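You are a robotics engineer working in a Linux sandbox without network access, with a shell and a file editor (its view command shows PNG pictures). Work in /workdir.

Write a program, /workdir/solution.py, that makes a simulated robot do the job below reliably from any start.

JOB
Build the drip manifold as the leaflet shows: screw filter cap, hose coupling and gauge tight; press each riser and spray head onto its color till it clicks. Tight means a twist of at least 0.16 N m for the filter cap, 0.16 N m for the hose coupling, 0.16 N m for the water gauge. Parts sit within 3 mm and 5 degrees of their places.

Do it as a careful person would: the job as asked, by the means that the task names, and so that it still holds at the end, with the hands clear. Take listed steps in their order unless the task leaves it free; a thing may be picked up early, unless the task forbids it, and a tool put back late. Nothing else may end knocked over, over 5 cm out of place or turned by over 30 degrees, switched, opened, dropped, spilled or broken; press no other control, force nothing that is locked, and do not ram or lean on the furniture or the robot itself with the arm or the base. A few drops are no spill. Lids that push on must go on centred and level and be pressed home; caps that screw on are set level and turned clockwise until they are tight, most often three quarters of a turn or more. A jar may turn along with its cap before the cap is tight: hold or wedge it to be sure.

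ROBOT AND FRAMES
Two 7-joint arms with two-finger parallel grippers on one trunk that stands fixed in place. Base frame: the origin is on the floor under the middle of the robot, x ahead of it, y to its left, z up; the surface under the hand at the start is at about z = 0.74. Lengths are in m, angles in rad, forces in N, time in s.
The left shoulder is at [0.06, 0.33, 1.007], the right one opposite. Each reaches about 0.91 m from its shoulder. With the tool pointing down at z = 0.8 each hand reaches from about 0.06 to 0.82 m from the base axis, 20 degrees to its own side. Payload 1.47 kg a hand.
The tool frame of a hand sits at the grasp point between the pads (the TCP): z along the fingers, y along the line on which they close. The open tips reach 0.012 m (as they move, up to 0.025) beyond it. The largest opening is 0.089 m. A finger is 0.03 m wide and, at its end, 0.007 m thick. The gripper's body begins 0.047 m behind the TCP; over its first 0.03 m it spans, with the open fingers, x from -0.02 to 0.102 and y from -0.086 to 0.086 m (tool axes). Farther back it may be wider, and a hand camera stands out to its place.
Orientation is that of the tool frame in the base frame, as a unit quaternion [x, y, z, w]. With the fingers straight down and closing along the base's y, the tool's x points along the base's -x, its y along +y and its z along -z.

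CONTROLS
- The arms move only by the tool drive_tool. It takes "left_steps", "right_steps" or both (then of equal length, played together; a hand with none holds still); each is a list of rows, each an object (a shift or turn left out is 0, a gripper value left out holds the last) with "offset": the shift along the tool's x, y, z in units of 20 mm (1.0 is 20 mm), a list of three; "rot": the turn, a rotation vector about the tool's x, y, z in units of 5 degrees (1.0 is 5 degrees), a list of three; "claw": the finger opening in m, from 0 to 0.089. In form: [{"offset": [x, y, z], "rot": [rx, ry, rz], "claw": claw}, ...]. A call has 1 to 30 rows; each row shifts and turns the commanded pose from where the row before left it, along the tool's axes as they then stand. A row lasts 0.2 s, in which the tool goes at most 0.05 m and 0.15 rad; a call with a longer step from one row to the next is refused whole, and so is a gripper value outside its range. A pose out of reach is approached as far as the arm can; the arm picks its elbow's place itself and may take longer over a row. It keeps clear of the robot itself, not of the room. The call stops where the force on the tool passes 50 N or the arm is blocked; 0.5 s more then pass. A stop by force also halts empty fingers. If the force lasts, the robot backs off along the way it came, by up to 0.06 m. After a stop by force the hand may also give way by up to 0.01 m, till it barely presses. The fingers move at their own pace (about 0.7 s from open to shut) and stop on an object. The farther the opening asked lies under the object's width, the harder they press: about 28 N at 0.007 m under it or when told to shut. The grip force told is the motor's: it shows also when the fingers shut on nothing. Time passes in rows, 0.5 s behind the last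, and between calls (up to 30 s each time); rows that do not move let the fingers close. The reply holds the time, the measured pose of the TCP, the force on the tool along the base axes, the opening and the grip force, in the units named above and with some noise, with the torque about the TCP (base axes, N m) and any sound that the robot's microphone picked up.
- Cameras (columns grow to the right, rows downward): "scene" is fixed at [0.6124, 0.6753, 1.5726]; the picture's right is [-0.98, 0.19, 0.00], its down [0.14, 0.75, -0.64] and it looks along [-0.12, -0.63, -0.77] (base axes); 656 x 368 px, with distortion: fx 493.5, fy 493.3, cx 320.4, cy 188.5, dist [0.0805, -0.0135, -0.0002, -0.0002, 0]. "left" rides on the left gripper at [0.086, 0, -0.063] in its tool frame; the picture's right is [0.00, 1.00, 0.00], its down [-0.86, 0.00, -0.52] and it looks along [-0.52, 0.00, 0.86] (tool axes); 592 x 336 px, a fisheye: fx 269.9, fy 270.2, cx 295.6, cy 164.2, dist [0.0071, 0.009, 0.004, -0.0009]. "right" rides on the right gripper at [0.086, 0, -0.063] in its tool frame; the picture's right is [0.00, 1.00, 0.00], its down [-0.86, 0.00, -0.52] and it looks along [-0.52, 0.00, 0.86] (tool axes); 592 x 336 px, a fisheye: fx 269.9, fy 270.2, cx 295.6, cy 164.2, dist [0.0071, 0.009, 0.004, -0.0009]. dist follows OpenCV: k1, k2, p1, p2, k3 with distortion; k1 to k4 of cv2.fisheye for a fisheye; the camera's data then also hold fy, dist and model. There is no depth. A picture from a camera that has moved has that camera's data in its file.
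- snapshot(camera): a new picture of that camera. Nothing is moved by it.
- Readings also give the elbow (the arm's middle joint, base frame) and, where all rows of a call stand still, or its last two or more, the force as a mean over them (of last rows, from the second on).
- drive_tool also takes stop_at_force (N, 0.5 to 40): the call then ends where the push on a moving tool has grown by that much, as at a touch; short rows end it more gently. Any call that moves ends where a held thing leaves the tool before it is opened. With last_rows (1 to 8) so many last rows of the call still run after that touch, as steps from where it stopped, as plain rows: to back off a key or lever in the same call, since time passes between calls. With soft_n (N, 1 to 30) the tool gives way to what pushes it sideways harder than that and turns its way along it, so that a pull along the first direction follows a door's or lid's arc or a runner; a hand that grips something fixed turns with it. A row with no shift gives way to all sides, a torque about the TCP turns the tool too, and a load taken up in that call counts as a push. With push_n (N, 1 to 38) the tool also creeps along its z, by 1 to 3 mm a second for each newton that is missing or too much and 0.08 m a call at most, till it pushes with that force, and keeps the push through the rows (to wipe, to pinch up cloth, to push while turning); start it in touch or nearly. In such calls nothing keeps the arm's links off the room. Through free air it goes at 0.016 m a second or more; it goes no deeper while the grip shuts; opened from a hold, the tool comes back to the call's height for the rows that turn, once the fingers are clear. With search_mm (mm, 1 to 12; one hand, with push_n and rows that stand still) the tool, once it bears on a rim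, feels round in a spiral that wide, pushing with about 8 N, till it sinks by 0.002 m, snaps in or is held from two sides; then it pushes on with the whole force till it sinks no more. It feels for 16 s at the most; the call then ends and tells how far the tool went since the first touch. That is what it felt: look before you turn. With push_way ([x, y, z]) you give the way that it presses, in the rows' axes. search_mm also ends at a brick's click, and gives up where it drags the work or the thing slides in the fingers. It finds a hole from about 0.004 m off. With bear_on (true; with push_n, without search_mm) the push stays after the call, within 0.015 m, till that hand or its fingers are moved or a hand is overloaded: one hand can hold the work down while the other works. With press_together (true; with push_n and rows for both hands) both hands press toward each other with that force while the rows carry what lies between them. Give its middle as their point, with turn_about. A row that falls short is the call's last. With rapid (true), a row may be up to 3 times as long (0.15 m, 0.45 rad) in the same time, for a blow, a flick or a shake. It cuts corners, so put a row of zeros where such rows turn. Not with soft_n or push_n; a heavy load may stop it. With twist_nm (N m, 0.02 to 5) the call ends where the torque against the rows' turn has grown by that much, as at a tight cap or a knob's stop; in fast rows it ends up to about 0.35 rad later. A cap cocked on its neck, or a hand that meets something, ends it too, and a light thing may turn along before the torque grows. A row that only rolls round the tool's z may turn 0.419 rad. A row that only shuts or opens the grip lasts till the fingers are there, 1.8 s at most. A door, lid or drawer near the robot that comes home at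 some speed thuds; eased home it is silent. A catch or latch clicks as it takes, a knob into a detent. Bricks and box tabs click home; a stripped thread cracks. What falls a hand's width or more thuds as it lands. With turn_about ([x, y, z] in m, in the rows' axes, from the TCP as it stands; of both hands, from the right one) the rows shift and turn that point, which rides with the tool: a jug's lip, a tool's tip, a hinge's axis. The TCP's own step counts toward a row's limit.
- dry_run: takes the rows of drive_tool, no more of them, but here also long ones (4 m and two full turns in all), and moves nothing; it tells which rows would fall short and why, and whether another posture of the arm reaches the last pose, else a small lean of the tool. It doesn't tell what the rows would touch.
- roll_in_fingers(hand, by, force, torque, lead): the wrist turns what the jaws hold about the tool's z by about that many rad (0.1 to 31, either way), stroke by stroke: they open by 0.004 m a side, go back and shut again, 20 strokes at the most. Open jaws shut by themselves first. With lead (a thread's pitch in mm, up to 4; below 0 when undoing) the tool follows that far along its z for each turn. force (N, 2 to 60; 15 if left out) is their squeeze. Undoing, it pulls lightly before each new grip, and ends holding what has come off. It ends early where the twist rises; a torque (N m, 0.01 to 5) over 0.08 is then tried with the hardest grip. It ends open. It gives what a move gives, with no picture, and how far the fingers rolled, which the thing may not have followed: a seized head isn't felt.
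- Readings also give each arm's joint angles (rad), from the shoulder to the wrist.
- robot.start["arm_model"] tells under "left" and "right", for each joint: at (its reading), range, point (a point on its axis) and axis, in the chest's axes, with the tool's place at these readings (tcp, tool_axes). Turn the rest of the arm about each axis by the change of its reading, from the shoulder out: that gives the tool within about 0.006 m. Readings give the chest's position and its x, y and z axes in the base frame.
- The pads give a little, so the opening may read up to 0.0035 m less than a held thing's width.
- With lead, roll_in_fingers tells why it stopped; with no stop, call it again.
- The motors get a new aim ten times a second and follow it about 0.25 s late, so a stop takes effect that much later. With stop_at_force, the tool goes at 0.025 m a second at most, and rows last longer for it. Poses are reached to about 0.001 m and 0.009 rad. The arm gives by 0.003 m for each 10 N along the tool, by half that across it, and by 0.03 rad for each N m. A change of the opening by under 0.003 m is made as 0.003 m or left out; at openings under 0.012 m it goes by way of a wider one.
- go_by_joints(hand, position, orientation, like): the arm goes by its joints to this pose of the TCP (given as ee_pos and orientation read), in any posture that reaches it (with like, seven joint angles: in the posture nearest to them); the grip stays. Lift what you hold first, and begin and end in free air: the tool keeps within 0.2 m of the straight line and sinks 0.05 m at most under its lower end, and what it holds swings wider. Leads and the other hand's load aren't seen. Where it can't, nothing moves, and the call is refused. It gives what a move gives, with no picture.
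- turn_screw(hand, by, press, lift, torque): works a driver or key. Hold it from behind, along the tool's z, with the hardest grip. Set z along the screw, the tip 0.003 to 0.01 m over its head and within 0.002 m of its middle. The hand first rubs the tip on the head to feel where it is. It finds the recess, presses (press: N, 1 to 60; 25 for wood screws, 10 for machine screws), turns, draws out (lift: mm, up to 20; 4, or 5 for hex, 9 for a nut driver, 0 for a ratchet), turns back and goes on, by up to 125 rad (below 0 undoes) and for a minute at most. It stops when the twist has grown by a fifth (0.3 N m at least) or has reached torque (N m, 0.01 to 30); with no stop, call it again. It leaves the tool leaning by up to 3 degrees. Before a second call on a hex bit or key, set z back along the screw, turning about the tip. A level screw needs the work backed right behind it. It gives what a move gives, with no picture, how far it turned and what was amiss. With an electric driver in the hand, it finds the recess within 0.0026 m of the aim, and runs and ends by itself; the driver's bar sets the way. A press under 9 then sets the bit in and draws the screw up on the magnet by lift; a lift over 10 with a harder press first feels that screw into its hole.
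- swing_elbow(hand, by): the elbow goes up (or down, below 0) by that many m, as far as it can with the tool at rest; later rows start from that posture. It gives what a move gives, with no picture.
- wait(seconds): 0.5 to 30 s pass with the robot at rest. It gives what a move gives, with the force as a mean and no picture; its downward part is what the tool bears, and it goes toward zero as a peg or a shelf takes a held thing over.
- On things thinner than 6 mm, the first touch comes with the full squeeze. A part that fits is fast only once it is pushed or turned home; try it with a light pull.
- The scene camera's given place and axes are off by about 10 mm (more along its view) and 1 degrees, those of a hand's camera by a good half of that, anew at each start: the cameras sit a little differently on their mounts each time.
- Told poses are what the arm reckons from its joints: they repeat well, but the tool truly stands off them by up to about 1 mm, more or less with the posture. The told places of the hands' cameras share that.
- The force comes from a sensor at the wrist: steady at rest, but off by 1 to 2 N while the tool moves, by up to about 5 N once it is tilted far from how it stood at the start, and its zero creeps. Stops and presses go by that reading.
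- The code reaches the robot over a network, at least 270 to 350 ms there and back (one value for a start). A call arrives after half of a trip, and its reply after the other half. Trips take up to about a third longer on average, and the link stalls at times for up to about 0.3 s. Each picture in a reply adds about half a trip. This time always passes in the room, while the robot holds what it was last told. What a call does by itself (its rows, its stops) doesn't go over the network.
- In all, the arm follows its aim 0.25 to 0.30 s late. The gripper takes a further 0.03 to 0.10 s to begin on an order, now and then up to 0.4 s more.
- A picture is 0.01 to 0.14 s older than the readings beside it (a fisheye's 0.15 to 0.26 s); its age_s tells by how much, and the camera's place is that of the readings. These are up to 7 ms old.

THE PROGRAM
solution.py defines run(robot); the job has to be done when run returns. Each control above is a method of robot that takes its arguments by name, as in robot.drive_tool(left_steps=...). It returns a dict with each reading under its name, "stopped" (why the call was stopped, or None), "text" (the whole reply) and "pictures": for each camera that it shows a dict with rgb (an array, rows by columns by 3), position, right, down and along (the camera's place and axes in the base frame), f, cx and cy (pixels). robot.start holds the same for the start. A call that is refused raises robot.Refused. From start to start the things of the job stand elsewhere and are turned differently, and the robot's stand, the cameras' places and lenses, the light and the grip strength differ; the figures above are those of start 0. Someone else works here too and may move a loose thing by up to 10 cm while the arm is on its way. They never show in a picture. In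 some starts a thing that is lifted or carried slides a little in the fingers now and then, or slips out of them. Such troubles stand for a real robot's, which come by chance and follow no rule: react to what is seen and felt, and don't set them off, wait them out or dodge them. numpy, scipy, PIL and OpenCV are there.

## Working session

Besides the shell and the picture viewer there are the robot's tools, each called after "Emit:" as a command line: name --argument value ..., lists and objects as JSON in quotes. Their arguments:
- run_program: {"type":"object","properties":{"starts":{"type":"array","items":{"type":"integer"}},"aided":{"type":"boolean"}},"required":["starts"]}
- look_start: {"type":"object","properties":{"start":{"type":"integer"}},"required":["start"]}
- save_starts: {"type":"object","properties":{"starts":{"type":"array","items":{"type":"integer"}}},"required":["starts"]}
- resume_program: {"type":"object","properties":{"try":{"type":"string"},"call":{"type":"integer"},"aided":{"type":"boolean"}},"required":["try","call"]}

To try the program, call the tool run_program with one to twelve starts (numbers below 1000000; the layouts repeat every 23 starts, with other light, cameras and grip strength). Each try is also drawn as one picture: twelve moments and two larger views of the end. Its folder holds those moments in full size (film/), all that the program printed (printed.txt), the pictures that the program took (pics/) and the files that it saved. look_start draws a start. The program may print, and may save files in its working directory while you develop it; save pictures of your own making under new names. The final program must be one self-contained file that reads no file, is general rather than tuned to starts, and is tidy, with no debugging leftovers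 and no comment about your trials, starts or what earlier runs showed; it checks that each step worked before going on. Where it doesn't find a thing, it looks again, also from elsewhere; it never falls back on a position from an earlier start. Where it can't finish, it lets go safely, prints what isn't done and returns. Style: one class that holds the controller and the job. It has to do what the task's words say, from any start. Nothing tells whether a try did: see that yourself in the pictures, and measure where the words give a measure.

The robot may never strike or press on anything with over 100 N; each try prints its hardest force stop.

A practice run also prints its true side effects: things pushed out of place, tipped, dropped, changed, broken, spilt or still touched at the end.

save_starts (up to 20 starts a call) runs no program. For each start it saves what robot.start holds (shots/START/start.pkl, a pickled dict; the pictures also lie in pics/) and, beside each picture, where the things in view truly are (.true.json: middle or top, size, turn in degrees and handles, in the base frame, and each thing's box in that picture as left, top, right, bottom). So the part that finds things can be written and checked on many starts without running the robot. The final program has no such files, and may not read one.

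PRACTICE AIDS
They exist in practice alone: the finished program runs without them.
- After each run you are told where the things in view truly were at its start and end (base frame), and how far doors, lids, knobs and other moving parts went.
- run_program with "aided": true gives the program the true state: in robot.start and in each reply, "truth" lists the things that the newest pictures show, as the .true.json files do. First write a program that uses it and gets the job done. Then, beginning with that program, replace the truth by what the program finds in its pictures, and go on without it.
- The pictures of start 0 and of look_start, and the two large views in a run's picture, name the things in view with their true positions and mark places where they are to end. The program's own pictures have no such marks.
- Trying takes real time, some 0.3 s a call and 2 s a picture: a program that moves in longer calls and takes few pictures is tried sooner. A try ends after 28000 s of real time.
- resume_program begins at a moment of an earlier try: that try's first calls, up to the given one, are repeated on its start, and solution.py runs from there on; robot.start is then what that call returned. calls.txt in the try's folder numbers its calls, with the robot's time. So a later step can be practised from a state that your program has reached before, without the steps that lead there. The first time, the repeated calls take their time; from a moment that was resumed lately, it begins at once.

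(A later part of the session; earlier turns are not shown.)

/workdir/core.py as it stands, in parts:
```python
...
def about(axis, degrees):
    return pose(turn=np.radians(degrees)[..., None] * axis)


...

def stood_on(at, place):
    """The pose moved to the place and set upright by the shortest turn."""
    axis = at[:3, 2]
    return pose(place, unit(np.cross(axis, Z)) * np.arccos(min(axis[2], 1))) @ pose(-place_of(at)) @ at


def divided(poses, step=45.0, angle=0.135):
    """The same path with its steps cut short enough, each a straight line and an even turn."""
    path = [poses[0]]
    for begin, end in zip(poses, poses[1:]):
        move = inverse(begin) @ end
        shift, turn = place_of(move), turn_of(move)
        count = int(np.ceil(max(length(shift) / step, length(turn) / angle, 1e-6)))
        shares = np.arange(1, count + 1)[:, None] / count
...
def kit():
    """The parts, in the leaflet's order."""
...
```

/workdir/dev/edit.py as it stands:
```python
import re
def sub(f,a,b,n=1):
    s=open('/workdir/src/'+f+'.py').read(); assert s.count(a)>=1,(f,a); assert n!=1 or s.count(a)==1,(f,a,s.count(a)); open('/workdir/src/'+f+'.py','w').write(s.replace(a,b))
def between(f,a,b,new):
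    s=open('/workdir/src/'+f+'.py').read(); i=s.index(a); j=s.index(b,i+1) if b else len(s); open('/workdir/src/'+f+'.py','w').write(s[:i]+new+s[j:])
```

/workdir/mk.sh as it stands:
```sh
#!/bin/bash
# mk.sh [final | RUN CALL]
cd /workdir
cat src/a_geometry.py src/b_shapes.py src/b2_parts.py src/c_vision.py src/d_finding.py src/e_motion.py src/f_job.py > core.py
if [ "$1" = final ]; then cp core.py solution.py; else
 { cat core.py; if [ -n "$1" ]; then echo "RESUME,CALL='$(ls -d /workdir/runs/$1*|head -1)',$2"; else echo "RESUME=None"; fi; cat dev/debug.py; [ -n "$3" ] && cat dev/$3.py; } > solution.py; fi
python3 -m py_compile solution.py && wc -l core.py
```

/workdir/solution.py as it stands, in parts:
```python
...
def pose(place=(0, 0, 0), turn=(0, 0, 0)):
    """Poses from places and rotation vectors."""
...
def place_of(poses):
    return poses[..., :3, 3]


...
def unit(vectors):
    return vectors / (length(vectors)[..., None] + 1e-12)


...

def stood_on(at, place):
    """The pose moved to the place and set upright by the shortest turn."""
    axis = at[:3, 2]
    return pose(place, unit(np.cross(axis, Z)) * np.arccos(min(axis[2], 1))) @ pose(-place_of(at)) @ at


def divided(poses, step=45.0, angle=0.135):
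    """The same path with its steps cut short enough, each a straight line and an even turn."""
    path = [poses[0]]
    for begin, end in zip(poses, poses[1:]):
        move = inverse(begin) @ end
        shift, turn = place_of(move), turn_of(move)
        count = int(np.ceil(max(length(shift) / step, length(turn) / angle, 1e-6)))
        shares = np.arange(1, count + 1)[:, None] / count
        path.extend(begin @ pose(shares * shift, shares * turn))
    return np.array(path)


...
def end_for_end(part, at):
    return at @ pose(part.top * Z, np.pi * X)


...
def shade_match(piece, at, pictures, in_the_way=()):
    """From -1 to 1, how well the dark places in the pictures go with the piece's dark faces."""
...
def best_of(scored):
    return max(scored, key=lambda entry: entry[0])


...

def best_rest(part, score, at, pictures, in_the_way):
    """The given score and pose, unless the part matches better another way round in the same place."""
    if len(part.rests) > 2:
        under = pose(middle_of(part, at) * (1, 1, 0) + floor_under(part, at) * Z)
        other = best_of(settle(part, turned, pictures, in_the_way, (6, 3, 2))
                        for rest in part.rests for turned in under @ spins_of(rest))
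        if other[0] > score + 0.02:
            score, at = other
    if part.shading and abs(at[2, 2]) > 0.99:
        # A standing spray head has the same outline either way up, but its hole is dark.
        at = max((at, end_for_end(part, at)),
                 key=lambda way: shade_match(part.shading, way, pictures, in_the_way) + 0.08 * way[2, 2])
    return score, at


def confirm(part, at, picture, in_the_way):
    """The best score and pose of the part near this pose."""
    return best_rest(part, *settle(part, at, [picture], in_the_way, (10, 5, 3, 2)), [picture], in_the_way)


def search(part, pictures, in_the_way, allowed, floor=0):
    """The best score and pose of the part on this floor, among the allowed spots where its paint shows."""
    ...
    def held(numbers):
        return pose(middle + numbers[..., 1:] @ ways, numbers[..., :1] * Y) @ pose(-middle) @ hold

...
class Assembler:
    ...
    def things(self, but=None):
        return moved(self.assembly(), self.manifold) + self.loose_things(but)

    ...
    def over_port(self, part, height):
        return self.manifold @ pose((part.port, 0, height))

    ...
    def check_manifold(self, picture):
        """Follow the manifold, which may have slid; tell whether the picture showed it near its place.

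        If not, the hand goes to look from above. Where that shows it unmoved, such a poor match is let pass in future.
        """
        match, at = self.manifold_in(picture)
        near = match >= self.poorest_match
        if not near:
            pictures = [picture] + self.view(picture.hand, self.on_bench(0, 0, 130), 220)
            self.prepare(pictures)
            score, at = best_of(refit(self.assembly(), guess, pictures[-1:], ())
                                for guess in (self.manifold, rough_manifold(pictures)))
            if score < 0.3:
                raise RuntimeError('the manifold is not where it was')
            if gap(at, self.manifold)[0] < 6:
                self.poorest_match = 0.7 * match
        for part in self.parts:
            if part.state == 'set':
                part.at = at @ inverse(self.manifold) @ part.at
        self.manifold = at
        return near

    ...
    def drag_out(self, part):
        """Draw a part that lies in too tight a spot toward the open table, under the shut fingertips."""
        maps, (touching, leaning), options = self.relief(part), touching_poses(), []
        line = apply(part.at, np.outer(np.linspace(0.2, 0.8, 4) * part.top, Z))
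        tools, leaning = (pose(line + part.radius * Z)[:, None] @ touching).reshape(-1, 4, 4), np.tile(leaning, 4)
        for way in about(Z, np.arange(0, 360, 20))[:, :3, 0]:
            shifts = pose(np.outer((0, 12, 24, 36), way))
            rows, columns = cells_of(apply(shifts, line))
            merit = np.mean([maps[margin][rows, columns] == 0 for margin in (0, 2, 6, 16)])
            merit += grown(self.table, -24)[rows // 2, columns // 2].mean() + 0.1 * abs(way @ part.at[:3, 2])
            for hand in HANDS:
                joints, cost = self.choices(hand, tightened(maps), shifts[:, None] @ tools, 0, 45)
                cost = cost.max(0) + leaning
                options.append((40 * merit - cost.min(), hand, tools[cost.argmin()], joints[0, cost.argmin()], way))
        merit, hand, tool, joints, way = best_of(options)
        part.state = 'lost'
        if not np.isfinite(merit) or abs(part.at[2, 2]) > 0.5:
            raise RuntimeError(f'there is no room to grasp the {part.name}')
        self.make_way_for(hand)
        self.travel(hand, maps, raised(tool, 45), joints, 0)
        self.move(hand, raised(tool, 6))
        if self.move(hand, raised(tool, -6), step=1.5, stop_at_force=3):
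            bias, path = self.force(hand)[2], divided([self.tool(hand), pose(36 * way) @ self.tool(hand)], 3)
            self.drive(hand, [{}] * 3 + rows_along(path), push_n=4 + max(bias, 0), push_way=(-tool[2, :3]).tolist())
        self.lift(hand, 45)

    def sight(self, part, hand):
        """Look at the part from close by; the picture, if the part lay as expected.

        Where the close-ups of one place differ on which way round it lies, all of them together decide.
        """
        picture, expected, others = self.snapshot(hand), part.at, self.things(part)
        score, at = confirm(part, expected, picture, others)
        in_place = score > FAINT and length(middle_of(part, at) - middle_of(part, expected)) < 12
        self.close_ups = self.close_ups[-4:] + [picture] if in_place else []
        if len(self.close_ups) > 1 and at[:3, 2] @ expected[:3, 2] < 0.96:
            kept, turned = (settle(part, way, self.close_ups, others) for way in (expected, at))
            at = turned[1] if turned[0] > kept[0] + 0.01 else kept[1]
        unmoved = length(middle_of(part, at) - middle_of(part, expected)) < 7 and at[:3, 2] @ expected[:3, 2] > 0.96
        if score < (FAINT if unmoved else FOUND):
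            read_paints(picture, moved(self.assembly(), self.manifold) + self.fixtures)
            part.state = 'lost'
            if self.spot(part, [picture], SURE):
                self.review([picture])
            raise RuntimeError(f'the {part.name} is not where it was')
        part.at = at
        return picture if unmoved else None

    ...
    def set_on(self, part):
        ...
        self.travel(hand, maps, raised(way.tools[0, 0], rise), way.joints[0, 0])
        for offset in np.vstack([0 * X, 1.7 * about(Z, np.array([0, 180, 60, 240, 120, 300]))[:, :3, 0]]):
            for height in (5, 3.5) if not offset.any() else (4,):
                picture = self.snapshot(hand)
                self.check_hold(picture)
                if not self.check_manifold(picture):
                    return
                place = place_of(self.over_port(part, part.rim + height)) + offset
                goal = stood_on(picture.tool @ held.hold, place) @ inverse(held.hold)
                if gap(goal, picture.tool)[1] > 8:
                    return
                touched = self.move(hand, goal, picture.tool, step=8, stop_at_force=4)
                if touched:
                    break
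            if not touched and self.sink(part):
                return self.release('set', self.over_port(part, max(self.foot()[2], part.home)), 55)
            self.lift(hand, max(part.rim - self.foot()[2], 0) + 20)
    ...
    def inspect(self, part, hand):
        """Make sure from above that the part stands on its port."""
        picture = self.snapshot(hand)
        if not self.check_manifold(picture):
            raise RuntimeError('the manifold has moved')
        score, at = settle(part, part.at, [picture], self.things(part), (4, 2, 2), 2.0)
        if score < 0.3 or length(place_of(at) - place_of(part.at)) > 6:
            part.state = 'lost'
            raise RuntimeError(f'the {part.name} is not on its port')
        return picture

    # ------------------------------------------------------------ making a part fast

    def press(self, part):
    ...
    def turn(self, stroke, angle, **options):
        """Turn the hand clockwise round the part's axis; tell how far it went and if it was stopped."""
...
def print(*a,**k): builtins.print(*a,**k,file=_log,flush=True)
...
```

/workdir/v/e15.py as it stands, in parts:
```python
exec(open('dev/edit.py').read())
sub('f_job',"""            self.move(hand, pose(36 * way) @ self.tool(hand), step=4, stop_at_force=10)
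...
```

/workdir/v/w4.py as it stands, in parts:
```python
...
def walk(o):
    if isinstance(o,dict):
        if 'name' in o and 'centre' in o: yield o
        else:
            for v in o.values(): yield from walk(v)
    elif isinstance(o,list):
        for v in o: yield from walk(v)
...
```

View /workdir/v/lean.png

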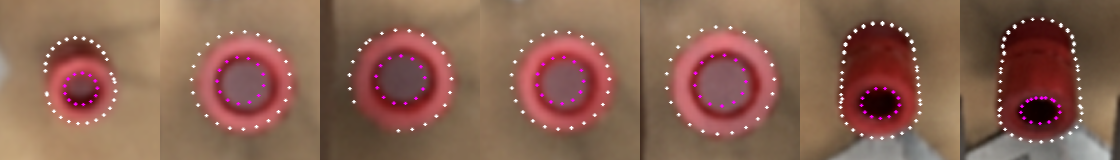

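```bash
cd /workdir && cat > v/e16.py <<'E'
exec(open('dev/edit.py').read())
between('d_finding',"    if part.shading and abs(at[2, 2]) > 0.99:","def confirm(","    return score, right_way_up(part, at, pictures, in_the_way)\n\n\n")
sub('d_finding',"def best_rest(",'''def right_way_up(part, at, pictures, in_the_way):
    """The pose or its reverse: a standing spray head has the same outline either way up, but its hole is dark."""
    if not part.shading or abs(at[2, 2]) < 0.99:
        return at
    return max((at, end_for_end(part, at)),
               key=lambda way: shade_match(part.shading, way, pictures, in_the_way) + 0.08 * way[2, 2])


def best_rest(''')
between('a_geometry',"def stood_on(","def divided(",'''def pointed(at, place, way):
    """The pose moved to the place, with its z set along the way by the shortest turn."""
    axis = at[:3, 2]
    return pose(place, unit(np.cross(axis, way)) * np.arccos(min(axis @ way, 1))) @ pose(-place_of(at)) @ at


''')
sub('f_job',"stood_on(picture.tool @ held.hold, place)","pointed(picture.tool @ held.hold, place, Z)")
sub('f_job',"            at = turned[1] if turned[0] > kept[0] + 0.01 else kept[1]\n","            at = right_way_up(part, turned[1] if turned[0] > kept[0] + 0.01 else kept[1], self.close_ups, others)\n")
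sub('f_job',"        part.at = at\n        return picture if unmoved else None","        part.at = pointed(expected, place_of(at), at[:3, 2]) if unmoved else at\n        return picture if unmoved else None")
sub('f_job',"""            raise RuntimeError(f'the {part.name} is not on its port')
""","""            raise RuntimeError(f'the {part.name} is not on its port')
        if right_way_up(part, at, [picture], self.things(part))[2, 2] < 0:
            part.state, part.at = 'loose', end_for_end(part, self.over_port(part, part.rim))
            raise RuntimeError(f'the {part.name} is upside down')
""")
E
./py v/e16.py && grep -n "stood_on" src/*.py dev/debug.py; ./mk.sh 045_start76 577 only && echo "ONLY='red spray head'" >> solution.py
```

```text
1853 core.py
```

Emit:
resume_program --try "045_start76" --call 577 --aided true

```text
start 76: the program ran to its end; ended at 1162 s after 66 calls; force stops 0; side effects: none; picture: runs/046_start76/film.png
truly, at the start (base frame, m): drip manifold middle [0.632, -0.085, 0.78], turned -90.0 degrees; filter screen middle [0.533, 0.187, 0.763], turned 167.0 degrees; filter cap middle [0.436, -0.076, 0.754], turned -110.0 degrees; hose coupling middle [0.469, 0.145, 0.753], turned -40.0 degrees; water gauge middle [0.496, 0.262, 0.759], turned -163.0 degrees; red riser middle [0.542, -0.311, 0.748], turned -86.0 degrees; red spray head middle [0.67, 0.155, 0.748], turned -35.0 degrees; yellow riser middle [0.619, -0.367, 0.787], turned -84.0 degrees; yellow spray head middle [0.503, -0.11, 0.748], turned 75.0 degrees; green riser middle [0.458, -0.382, 0.795], turned -84.0 degrees; green spray head middle [0.682, -0.349, 0.748], turned -121.0 degrees; blue riser middle [0.566, -0.372, 0.802], turned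 -84.0 degrees; blue spray head middle [0.789, -0.332, 0.748], turned 67.0 degrees; gauge block middle [0.505, 0.02, 0.748], turned -90.0 degrees; thumb nut middle [0.49, 0.363, 0.747], turned -90.0 degrees; riser block middle [0.539, -0.374, 0.749], turned -84.0 degrees
truly, at the end (base frame, m): drip manifold middle [0.631, -0.085, 0.78], turned -90.0 degrees; filter screen middle [0.533, 0.187, 0.763], turned 167.0 degrees; filter cap middle [0.436, -0.076, 0.754], turned -110.0 degrees; hose coupling middle [0.469, 0.145, 0.753], turned -40.0 degrees; water gauge middle [0.496, 0.262, 0.759], turned -163.0 degrees; red riser middle [0.631, -0.125, 0.823], turned -131.0 degrees; red spray head middle [0.631, -0.124, 0.858], turned -30.0 degrees; yellow riser middle [0.631, -0.162, 0.831], turned 107.0 degrees; yellow spray head middle [0.503, -0.11, 0.748], turned 75.0 degrees; green riser middle [0.631, -0.199, 0.838], turned -60.0 degrees; green spray head middle [0.715, -0.371, 0.748], turned 145.0 degrees; blue riser middle [0.631, -0.236, 0.846], turned -126.0 degrees; blue spray head middle [0.789, -0.332, 0.748], turned 67.0 degrees; end cap middle [0.47, 0.45, 0.747], turned -90.0 degrees; thumb nut middle [0.49, 0.363, 0.747], turned -90.0 degrees; shaft bridge middle [0.475, 0.645, 0.745], turned -90.0 degrees
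Not done: filter screen, filter cap, hose coupling, water gauge, yellow spray head, green spray head, blue spray head.
END t 1161.8 cpu 39 rss 129
```

```bash
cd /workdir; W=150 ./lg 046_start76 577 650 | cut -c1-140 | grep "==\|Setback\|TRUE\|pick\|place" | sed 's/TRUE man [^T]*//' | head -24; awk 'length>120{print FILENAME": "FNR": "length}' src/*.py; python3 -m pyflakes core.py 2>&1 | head
```

```text
== red spray head set call 577 t 1019.0 cpu 0
581 TRUE part [631. -125. 127.] -30.0 180
Setback: the red spray head is upside down.
== red spray head loose call 581 t 1022.6 cpu 1
 pick left width 16.6 7 slant 135 direct False clutter True z [-0.12 -0.7 -0.71] [0.37 0.78 0.16 1.17 0.74 1.07 1.53]
585 TRUE part [631. -125. 127.] -30.0 180
587 TRUE part [631. -125. 127.] -30.0 180
590 TRUE part [632. -125. 127.] -29.0 180
== red spray head held call 591 t 1067.0 cpu 36
 place [500. -164. 10.82] [0.48 0.82 -0.31] z [0.33 0.34 -0.88]
== red spray head loose call 597 t 1079.2 cpu 37
 pick left width 16.6 11 slant 90 direct True clutter True z [-0.15 -0.27 -0.95] [0.71 0.74 0.06 1.4 0.32 0.95 1.62]
601 TRUE part [497. -174. 8.] -17.0 94
== red spray head loose call 602 t 1086.1 cpu 37
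 pick right width 16.6 11 slant 0 direct True clutter True z [0. 0. -1.] [0.35 0.19 -0. 2.24 0. 0.72 -2.28]
608 TRUE part [497. -174. 8.] -17.0 94
== red spray head loose call 609 t 1099.8 cpu 38
 pick left width 16.6 11 slant -85 direct True clutter True z [-0.02 -0.08 -1.] [0.83 0.79 0.01 1.3 0.07 1.01 -1.01]
614 TRUE part [497. -174. 8.] -17.0 94
616 TRUE part [497. -174. 8.] -17.0 94
619 TRUE part [497. -174. 8.] -17.0 94
== red spray head held call 620 t 1119.5 cpu 38
623 TRUE part [630. -126. 152.] -30.0 4
625 TRUE part [632. -125. 132.] -30.0 4
python3.13: No module named pyflakes
```

```bash
cd /workdir && cat > v/e17.py <<'E'
exec(open('dev/edit.py').read())
sub('f_job',"        merit, hand, tool, joints, way = best_of(options)\n        part.state = 'lost'\n","        merit, hand, tool, joints, way = best_of(options)\n        part.state, self.close_ups = 'lost', []\n")
E
./py v/e17.py && ./mk.sh final && sed -n '/def choose_pick/,/def check_hold/p' solution.py && python3 - <<'E'
import ast,re,builtins
s=open('/workdir/solution.py').read(); t=ast.parse(s)
defs=[n.name for n in ast.walk(t) if isinstance(n,ast.FunctionDef)]+[x.id for n in t.body if isinstance(n,ast.Assign) for y in n.targets for x in ast.walk(y) if isinstance(x,ast.Name)]
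print('unused',[d for d in defs if len(re.findall(r'\b'+d+r'\b',s))<2])
loads={n.id for n in ast.walk(t) if isinstance(n,ast.Name) and isinstance(n.ctx,ast.Load)}
stores={n.id for n in ast.walk(t) if isinstance(n,ast.Name) and isinstance(n.ctx,ast.Store)}|set(defs)|{a.arg for n in ast.walk(t) if isinstance(n,ast.arguments) for a in n.args+n.kwonlyargs+[x for x in (n.vararg,n.kwarg) if x]}
print('undefined',loads-stores-set(dir(builtins)))
for f in ast.walk(t):
    if isinstance(f,ast.FunctionDef):
        L={n.id for n in ast.walk(f) if isinstance(n,ast.Name) and isinstance(n.ctx,ast.Load)}; S={n.id for n in ast.walk(f) if isinstance(n,ast.Name) and isinstance(n.ctx,ast.Store)}|{a.arg for a in f.args.args}
        if S-L-{'_','self'}: print(f.name,S-L-{'_','self'})
print([l for l in s.splitlines() if re.search(r'open\(|truth|pickle|start \d|trial run|debug',l)])
E
```

```text
1853 core.py
    def choose_pick(self, part):
        """The best way to pick the part, if any; one that cannot go on to its port counts as a long detour."""
        for clutter in (True, False):
            maps = self.relief(part, clutter)
            for plans in (self.plans(part, maps, part.at[None]), self.makeshifts(part, maps)):
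                merit, k, plan = best_of((-cost, k, plan) for plan in plans
                                         for k, cost in enumerate((plan.cost + np.minimum(plan.onward, 7))[0]))
                if np.isfinite(merit):
                    return Record(part=part, hand=plan.hand, width=plan.width, opening=plan.opening, clutter=clutter,
                                  hold=plan.holds[k], tool=plan.picks.tools[0, k], joints=plan.picks.joints[0, k],
                                  direct=plan.onward[0, k] < 7 and floor_under(part, part.at) < 30)
        return None

    def drag_out(self, part):
        """Draw a part that lies in too tight a spot toward the open table, under the shut fingertips."""
        maps, (touching, leaning), options = self.relief(part), touching_poses(), []
        line = apply(part.at, np.outer(np.linspace(0.2, 0.8, 4) * part.top, Z))
        tools, leaning = (pose(line + part.radius * Z)[:, None] @ touching).reshape(-1, 4, 4), np.tile(leaning, 4)
        for way in about(Z, np.arange(0, 360, 20))[:, :3, 0]:
            shifts = pose(np.outer((0, 12, 24, 36), way))
            rows, columns = cells_of(apply(shifts, line))
            merit = np.mean([maps[margin][rows, columns] == 0 for margin in (0, 2, 6, 16)])
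            merit += grown(self.table, -24)[rows // 2, columns // 2].mean() + 0.1 * abs(way @ part.at[:3, 2])
            for hand in HANDS:
                joints, cost = self.choices(hand, tightened(maps), shifts[:, None] @ tools, 0, 45)
                cost = cost.max(0) + leaning
                options.append((40 * merit - cost.min(), hand, tools[cost.argmin()], joints[0, cost.argmin()], way))
        merit, hand, tool, joints, way = best_of(options)
        part.state, self.close_ups = 'lost', []
        if not np.isfinite(merit) or abs(part.at[2, 2]) > 0.5:
            raise RuntimeError(f'there is no room to grasp the {part.name}')
        self.make_way_for(hand)
        self.travel(hand, maps, raised(tool, 45), joints, 0)
        self.move(hand, raised(tool, 6))
        if self.move(hand, raised(tool, -6), step=1.5, stop_at_force=3):
            bias, path = self.force(hand)[2], divided([self.tool(hand), pose(36 * way) @ self.tool(hand)], 3)
            self.drive(hand, [{}] * 3 + rows_along(path), push_n=4 + max(bias, 0), push_way=(-tool[2, :3]).tolist())
        self.lift(hand, 45)

    def sight(self, part, hand):
        """Look at the part from close by; the picture, if the part lay as expected.

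        Where the close-ups of one place differ on which way round it lies, all of them together decide.
        """
        picture, expected, others = self.snapshot(hand), part.at, self.things(part)
        score, at = confirm(part, expected, picture, others)
        in_place = score > FAINT and length(middle_of(part, at) - middle_of(part, expected)) < 12
        self.close_ups = self.close_ups[-4:] + [picture] if in_place else []
        if len(self.close_ups) > 1 and at[:3, 2] @ expected[:3, 2] < 0.96:
            kept, turned = (settle(part, way, self.close_ups, others) for way in (expected, at))
            at = right_way_up(part, turned[1] if turned[0] > kept[0] + 0.01 else kept[1], self.close_ups, others)
        unmoved = length(middle_of(part, at) - middle_of(part, expected)) < 7 and at[:3, 2] @ expected[:3, 2] > 0.96
        if score < (FAINT if unmoved else FOUND):
            read_paints(picture, moved(self.assembly(), self.manifold) + self.fixtures)
            part.state = 'lost'
            if self.spot(part, [picture], SURE):
                self.review([picture])
            raise RuntimeError(f'the {part.name} is not where it was')
        part.at = pointed(expected, place_of(at), at[:3, 2]) if unmoved else at
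        return picture if unmoved else None

    def take_hold(self, way):
        """Shut the fingers, and draw back unless they find the width that is due."""
        if self.grip(way.hand, 0) or not -3 < self.opening(way.hand) - way.width < 3.5:
            self.grip(way.hand, way.opening)
            self.lift(way.hand, 50)
            raise RuntimeError(f'the fingers missed the {way.part.name}')

    def pick(self, part):
        """Come down on the part, looking twice on the way, and lift it; or hold off if it has been moved."""
        way = self.choose_pick(part)
        if way is None:
            return self.drag_out(part)
        hand, grasp = way.hand, inverse(part.at) @ way.tool
        self.make_way_for(hand)
        self.travel(hand, self.relief(clutter=way.clutter), raised(way.tool, 65), way.joints, way.opening)
        for height in (24, 0):
            picture = self.sight(part, hand)
            if picture is None:
                return self.lift(hand, 0 if height else 40)
            if self.move(hand, raised(part.at @ grasp, height), picture.tool, step=10, stop_at_force=5):
                self.lift(hand, 50)
                raise RuntimeError(f'the fingers met something beside the {part.name}')
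        self.close_ups = []
        self.take_hold(way)
        way.hold, way.opening = inverse(self.snapshot(hand).tool) @ part.at @ grasp @ way.hold, way.width + 6
        self.held, part.state, part.known = way, 'held', True
        self.lift(hand, 30)

    def check_hold(self, picture):
unused ['__init__']
undefined {'cv2', 'np', 'Assembler', 'Record', 'setback', 'Rotation'}
[]
```

```bash
cd /workdir && cat > v/e18.py <<'E'
exec(open('dev/edit.py').read())
between('a_geometry',"def pointed(","def divided(",'''def stood_on(at, place):
    """The pose moved to the place and set upright by the shortest turn."""
    axis = at[:3, 2]
    return pose(place, unit(np.cross(axis, Z)) * np.arccos(min(axis[2], 1))) @ pose(-place_of(at)) @ at


def headed_like(at, other):
    """The pose moved to the other's place and turned about the vertical till its z has the same heading."""
    (x, y), (u, v) = at[:2, 2], other[:2, 2]
    return pose(place_of(other), np.arctan2(x * v - y * u, x * u + y * v + 1e-6) * Z) @ pose(-place_of(at)) @ at


''')
sub('f_job',"pointed(picture.tool @ held.hold, place, Z)","stood_on(picture.tool @ held.hold, place)")
sub('f_job',"pointed(expected, place_of(at), at[:3, 2])","headed_like(expected, at)")
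E
./py v/e18.py && ./mk.sh final && ./py - <<'E'
exec(open('/workdir/core.py').read())
for p in kit():
    for r in p.rests:
        a=pose((500,20,0))@about(Z,40)@r; b=pose((503,22,0))@about(Z,51)@r
        c=headed_like(a,b@about(Z,180)); assert np.allclose(c[:3,2:],b[:3,2:]) and (abs(r[2,2])>.99 or np.allclose(c,b,atol=1e-4)),(p.name,c,b) if abs(r[2,2])>.99 else np.abs(c-b).max()
print('ok')
E
cp solution.py v/final_v1.py; md5sum solution.py
```

```text
1859 core.py
ok
101f8c979247d71e849585bbea43bcfe  solution.py
```

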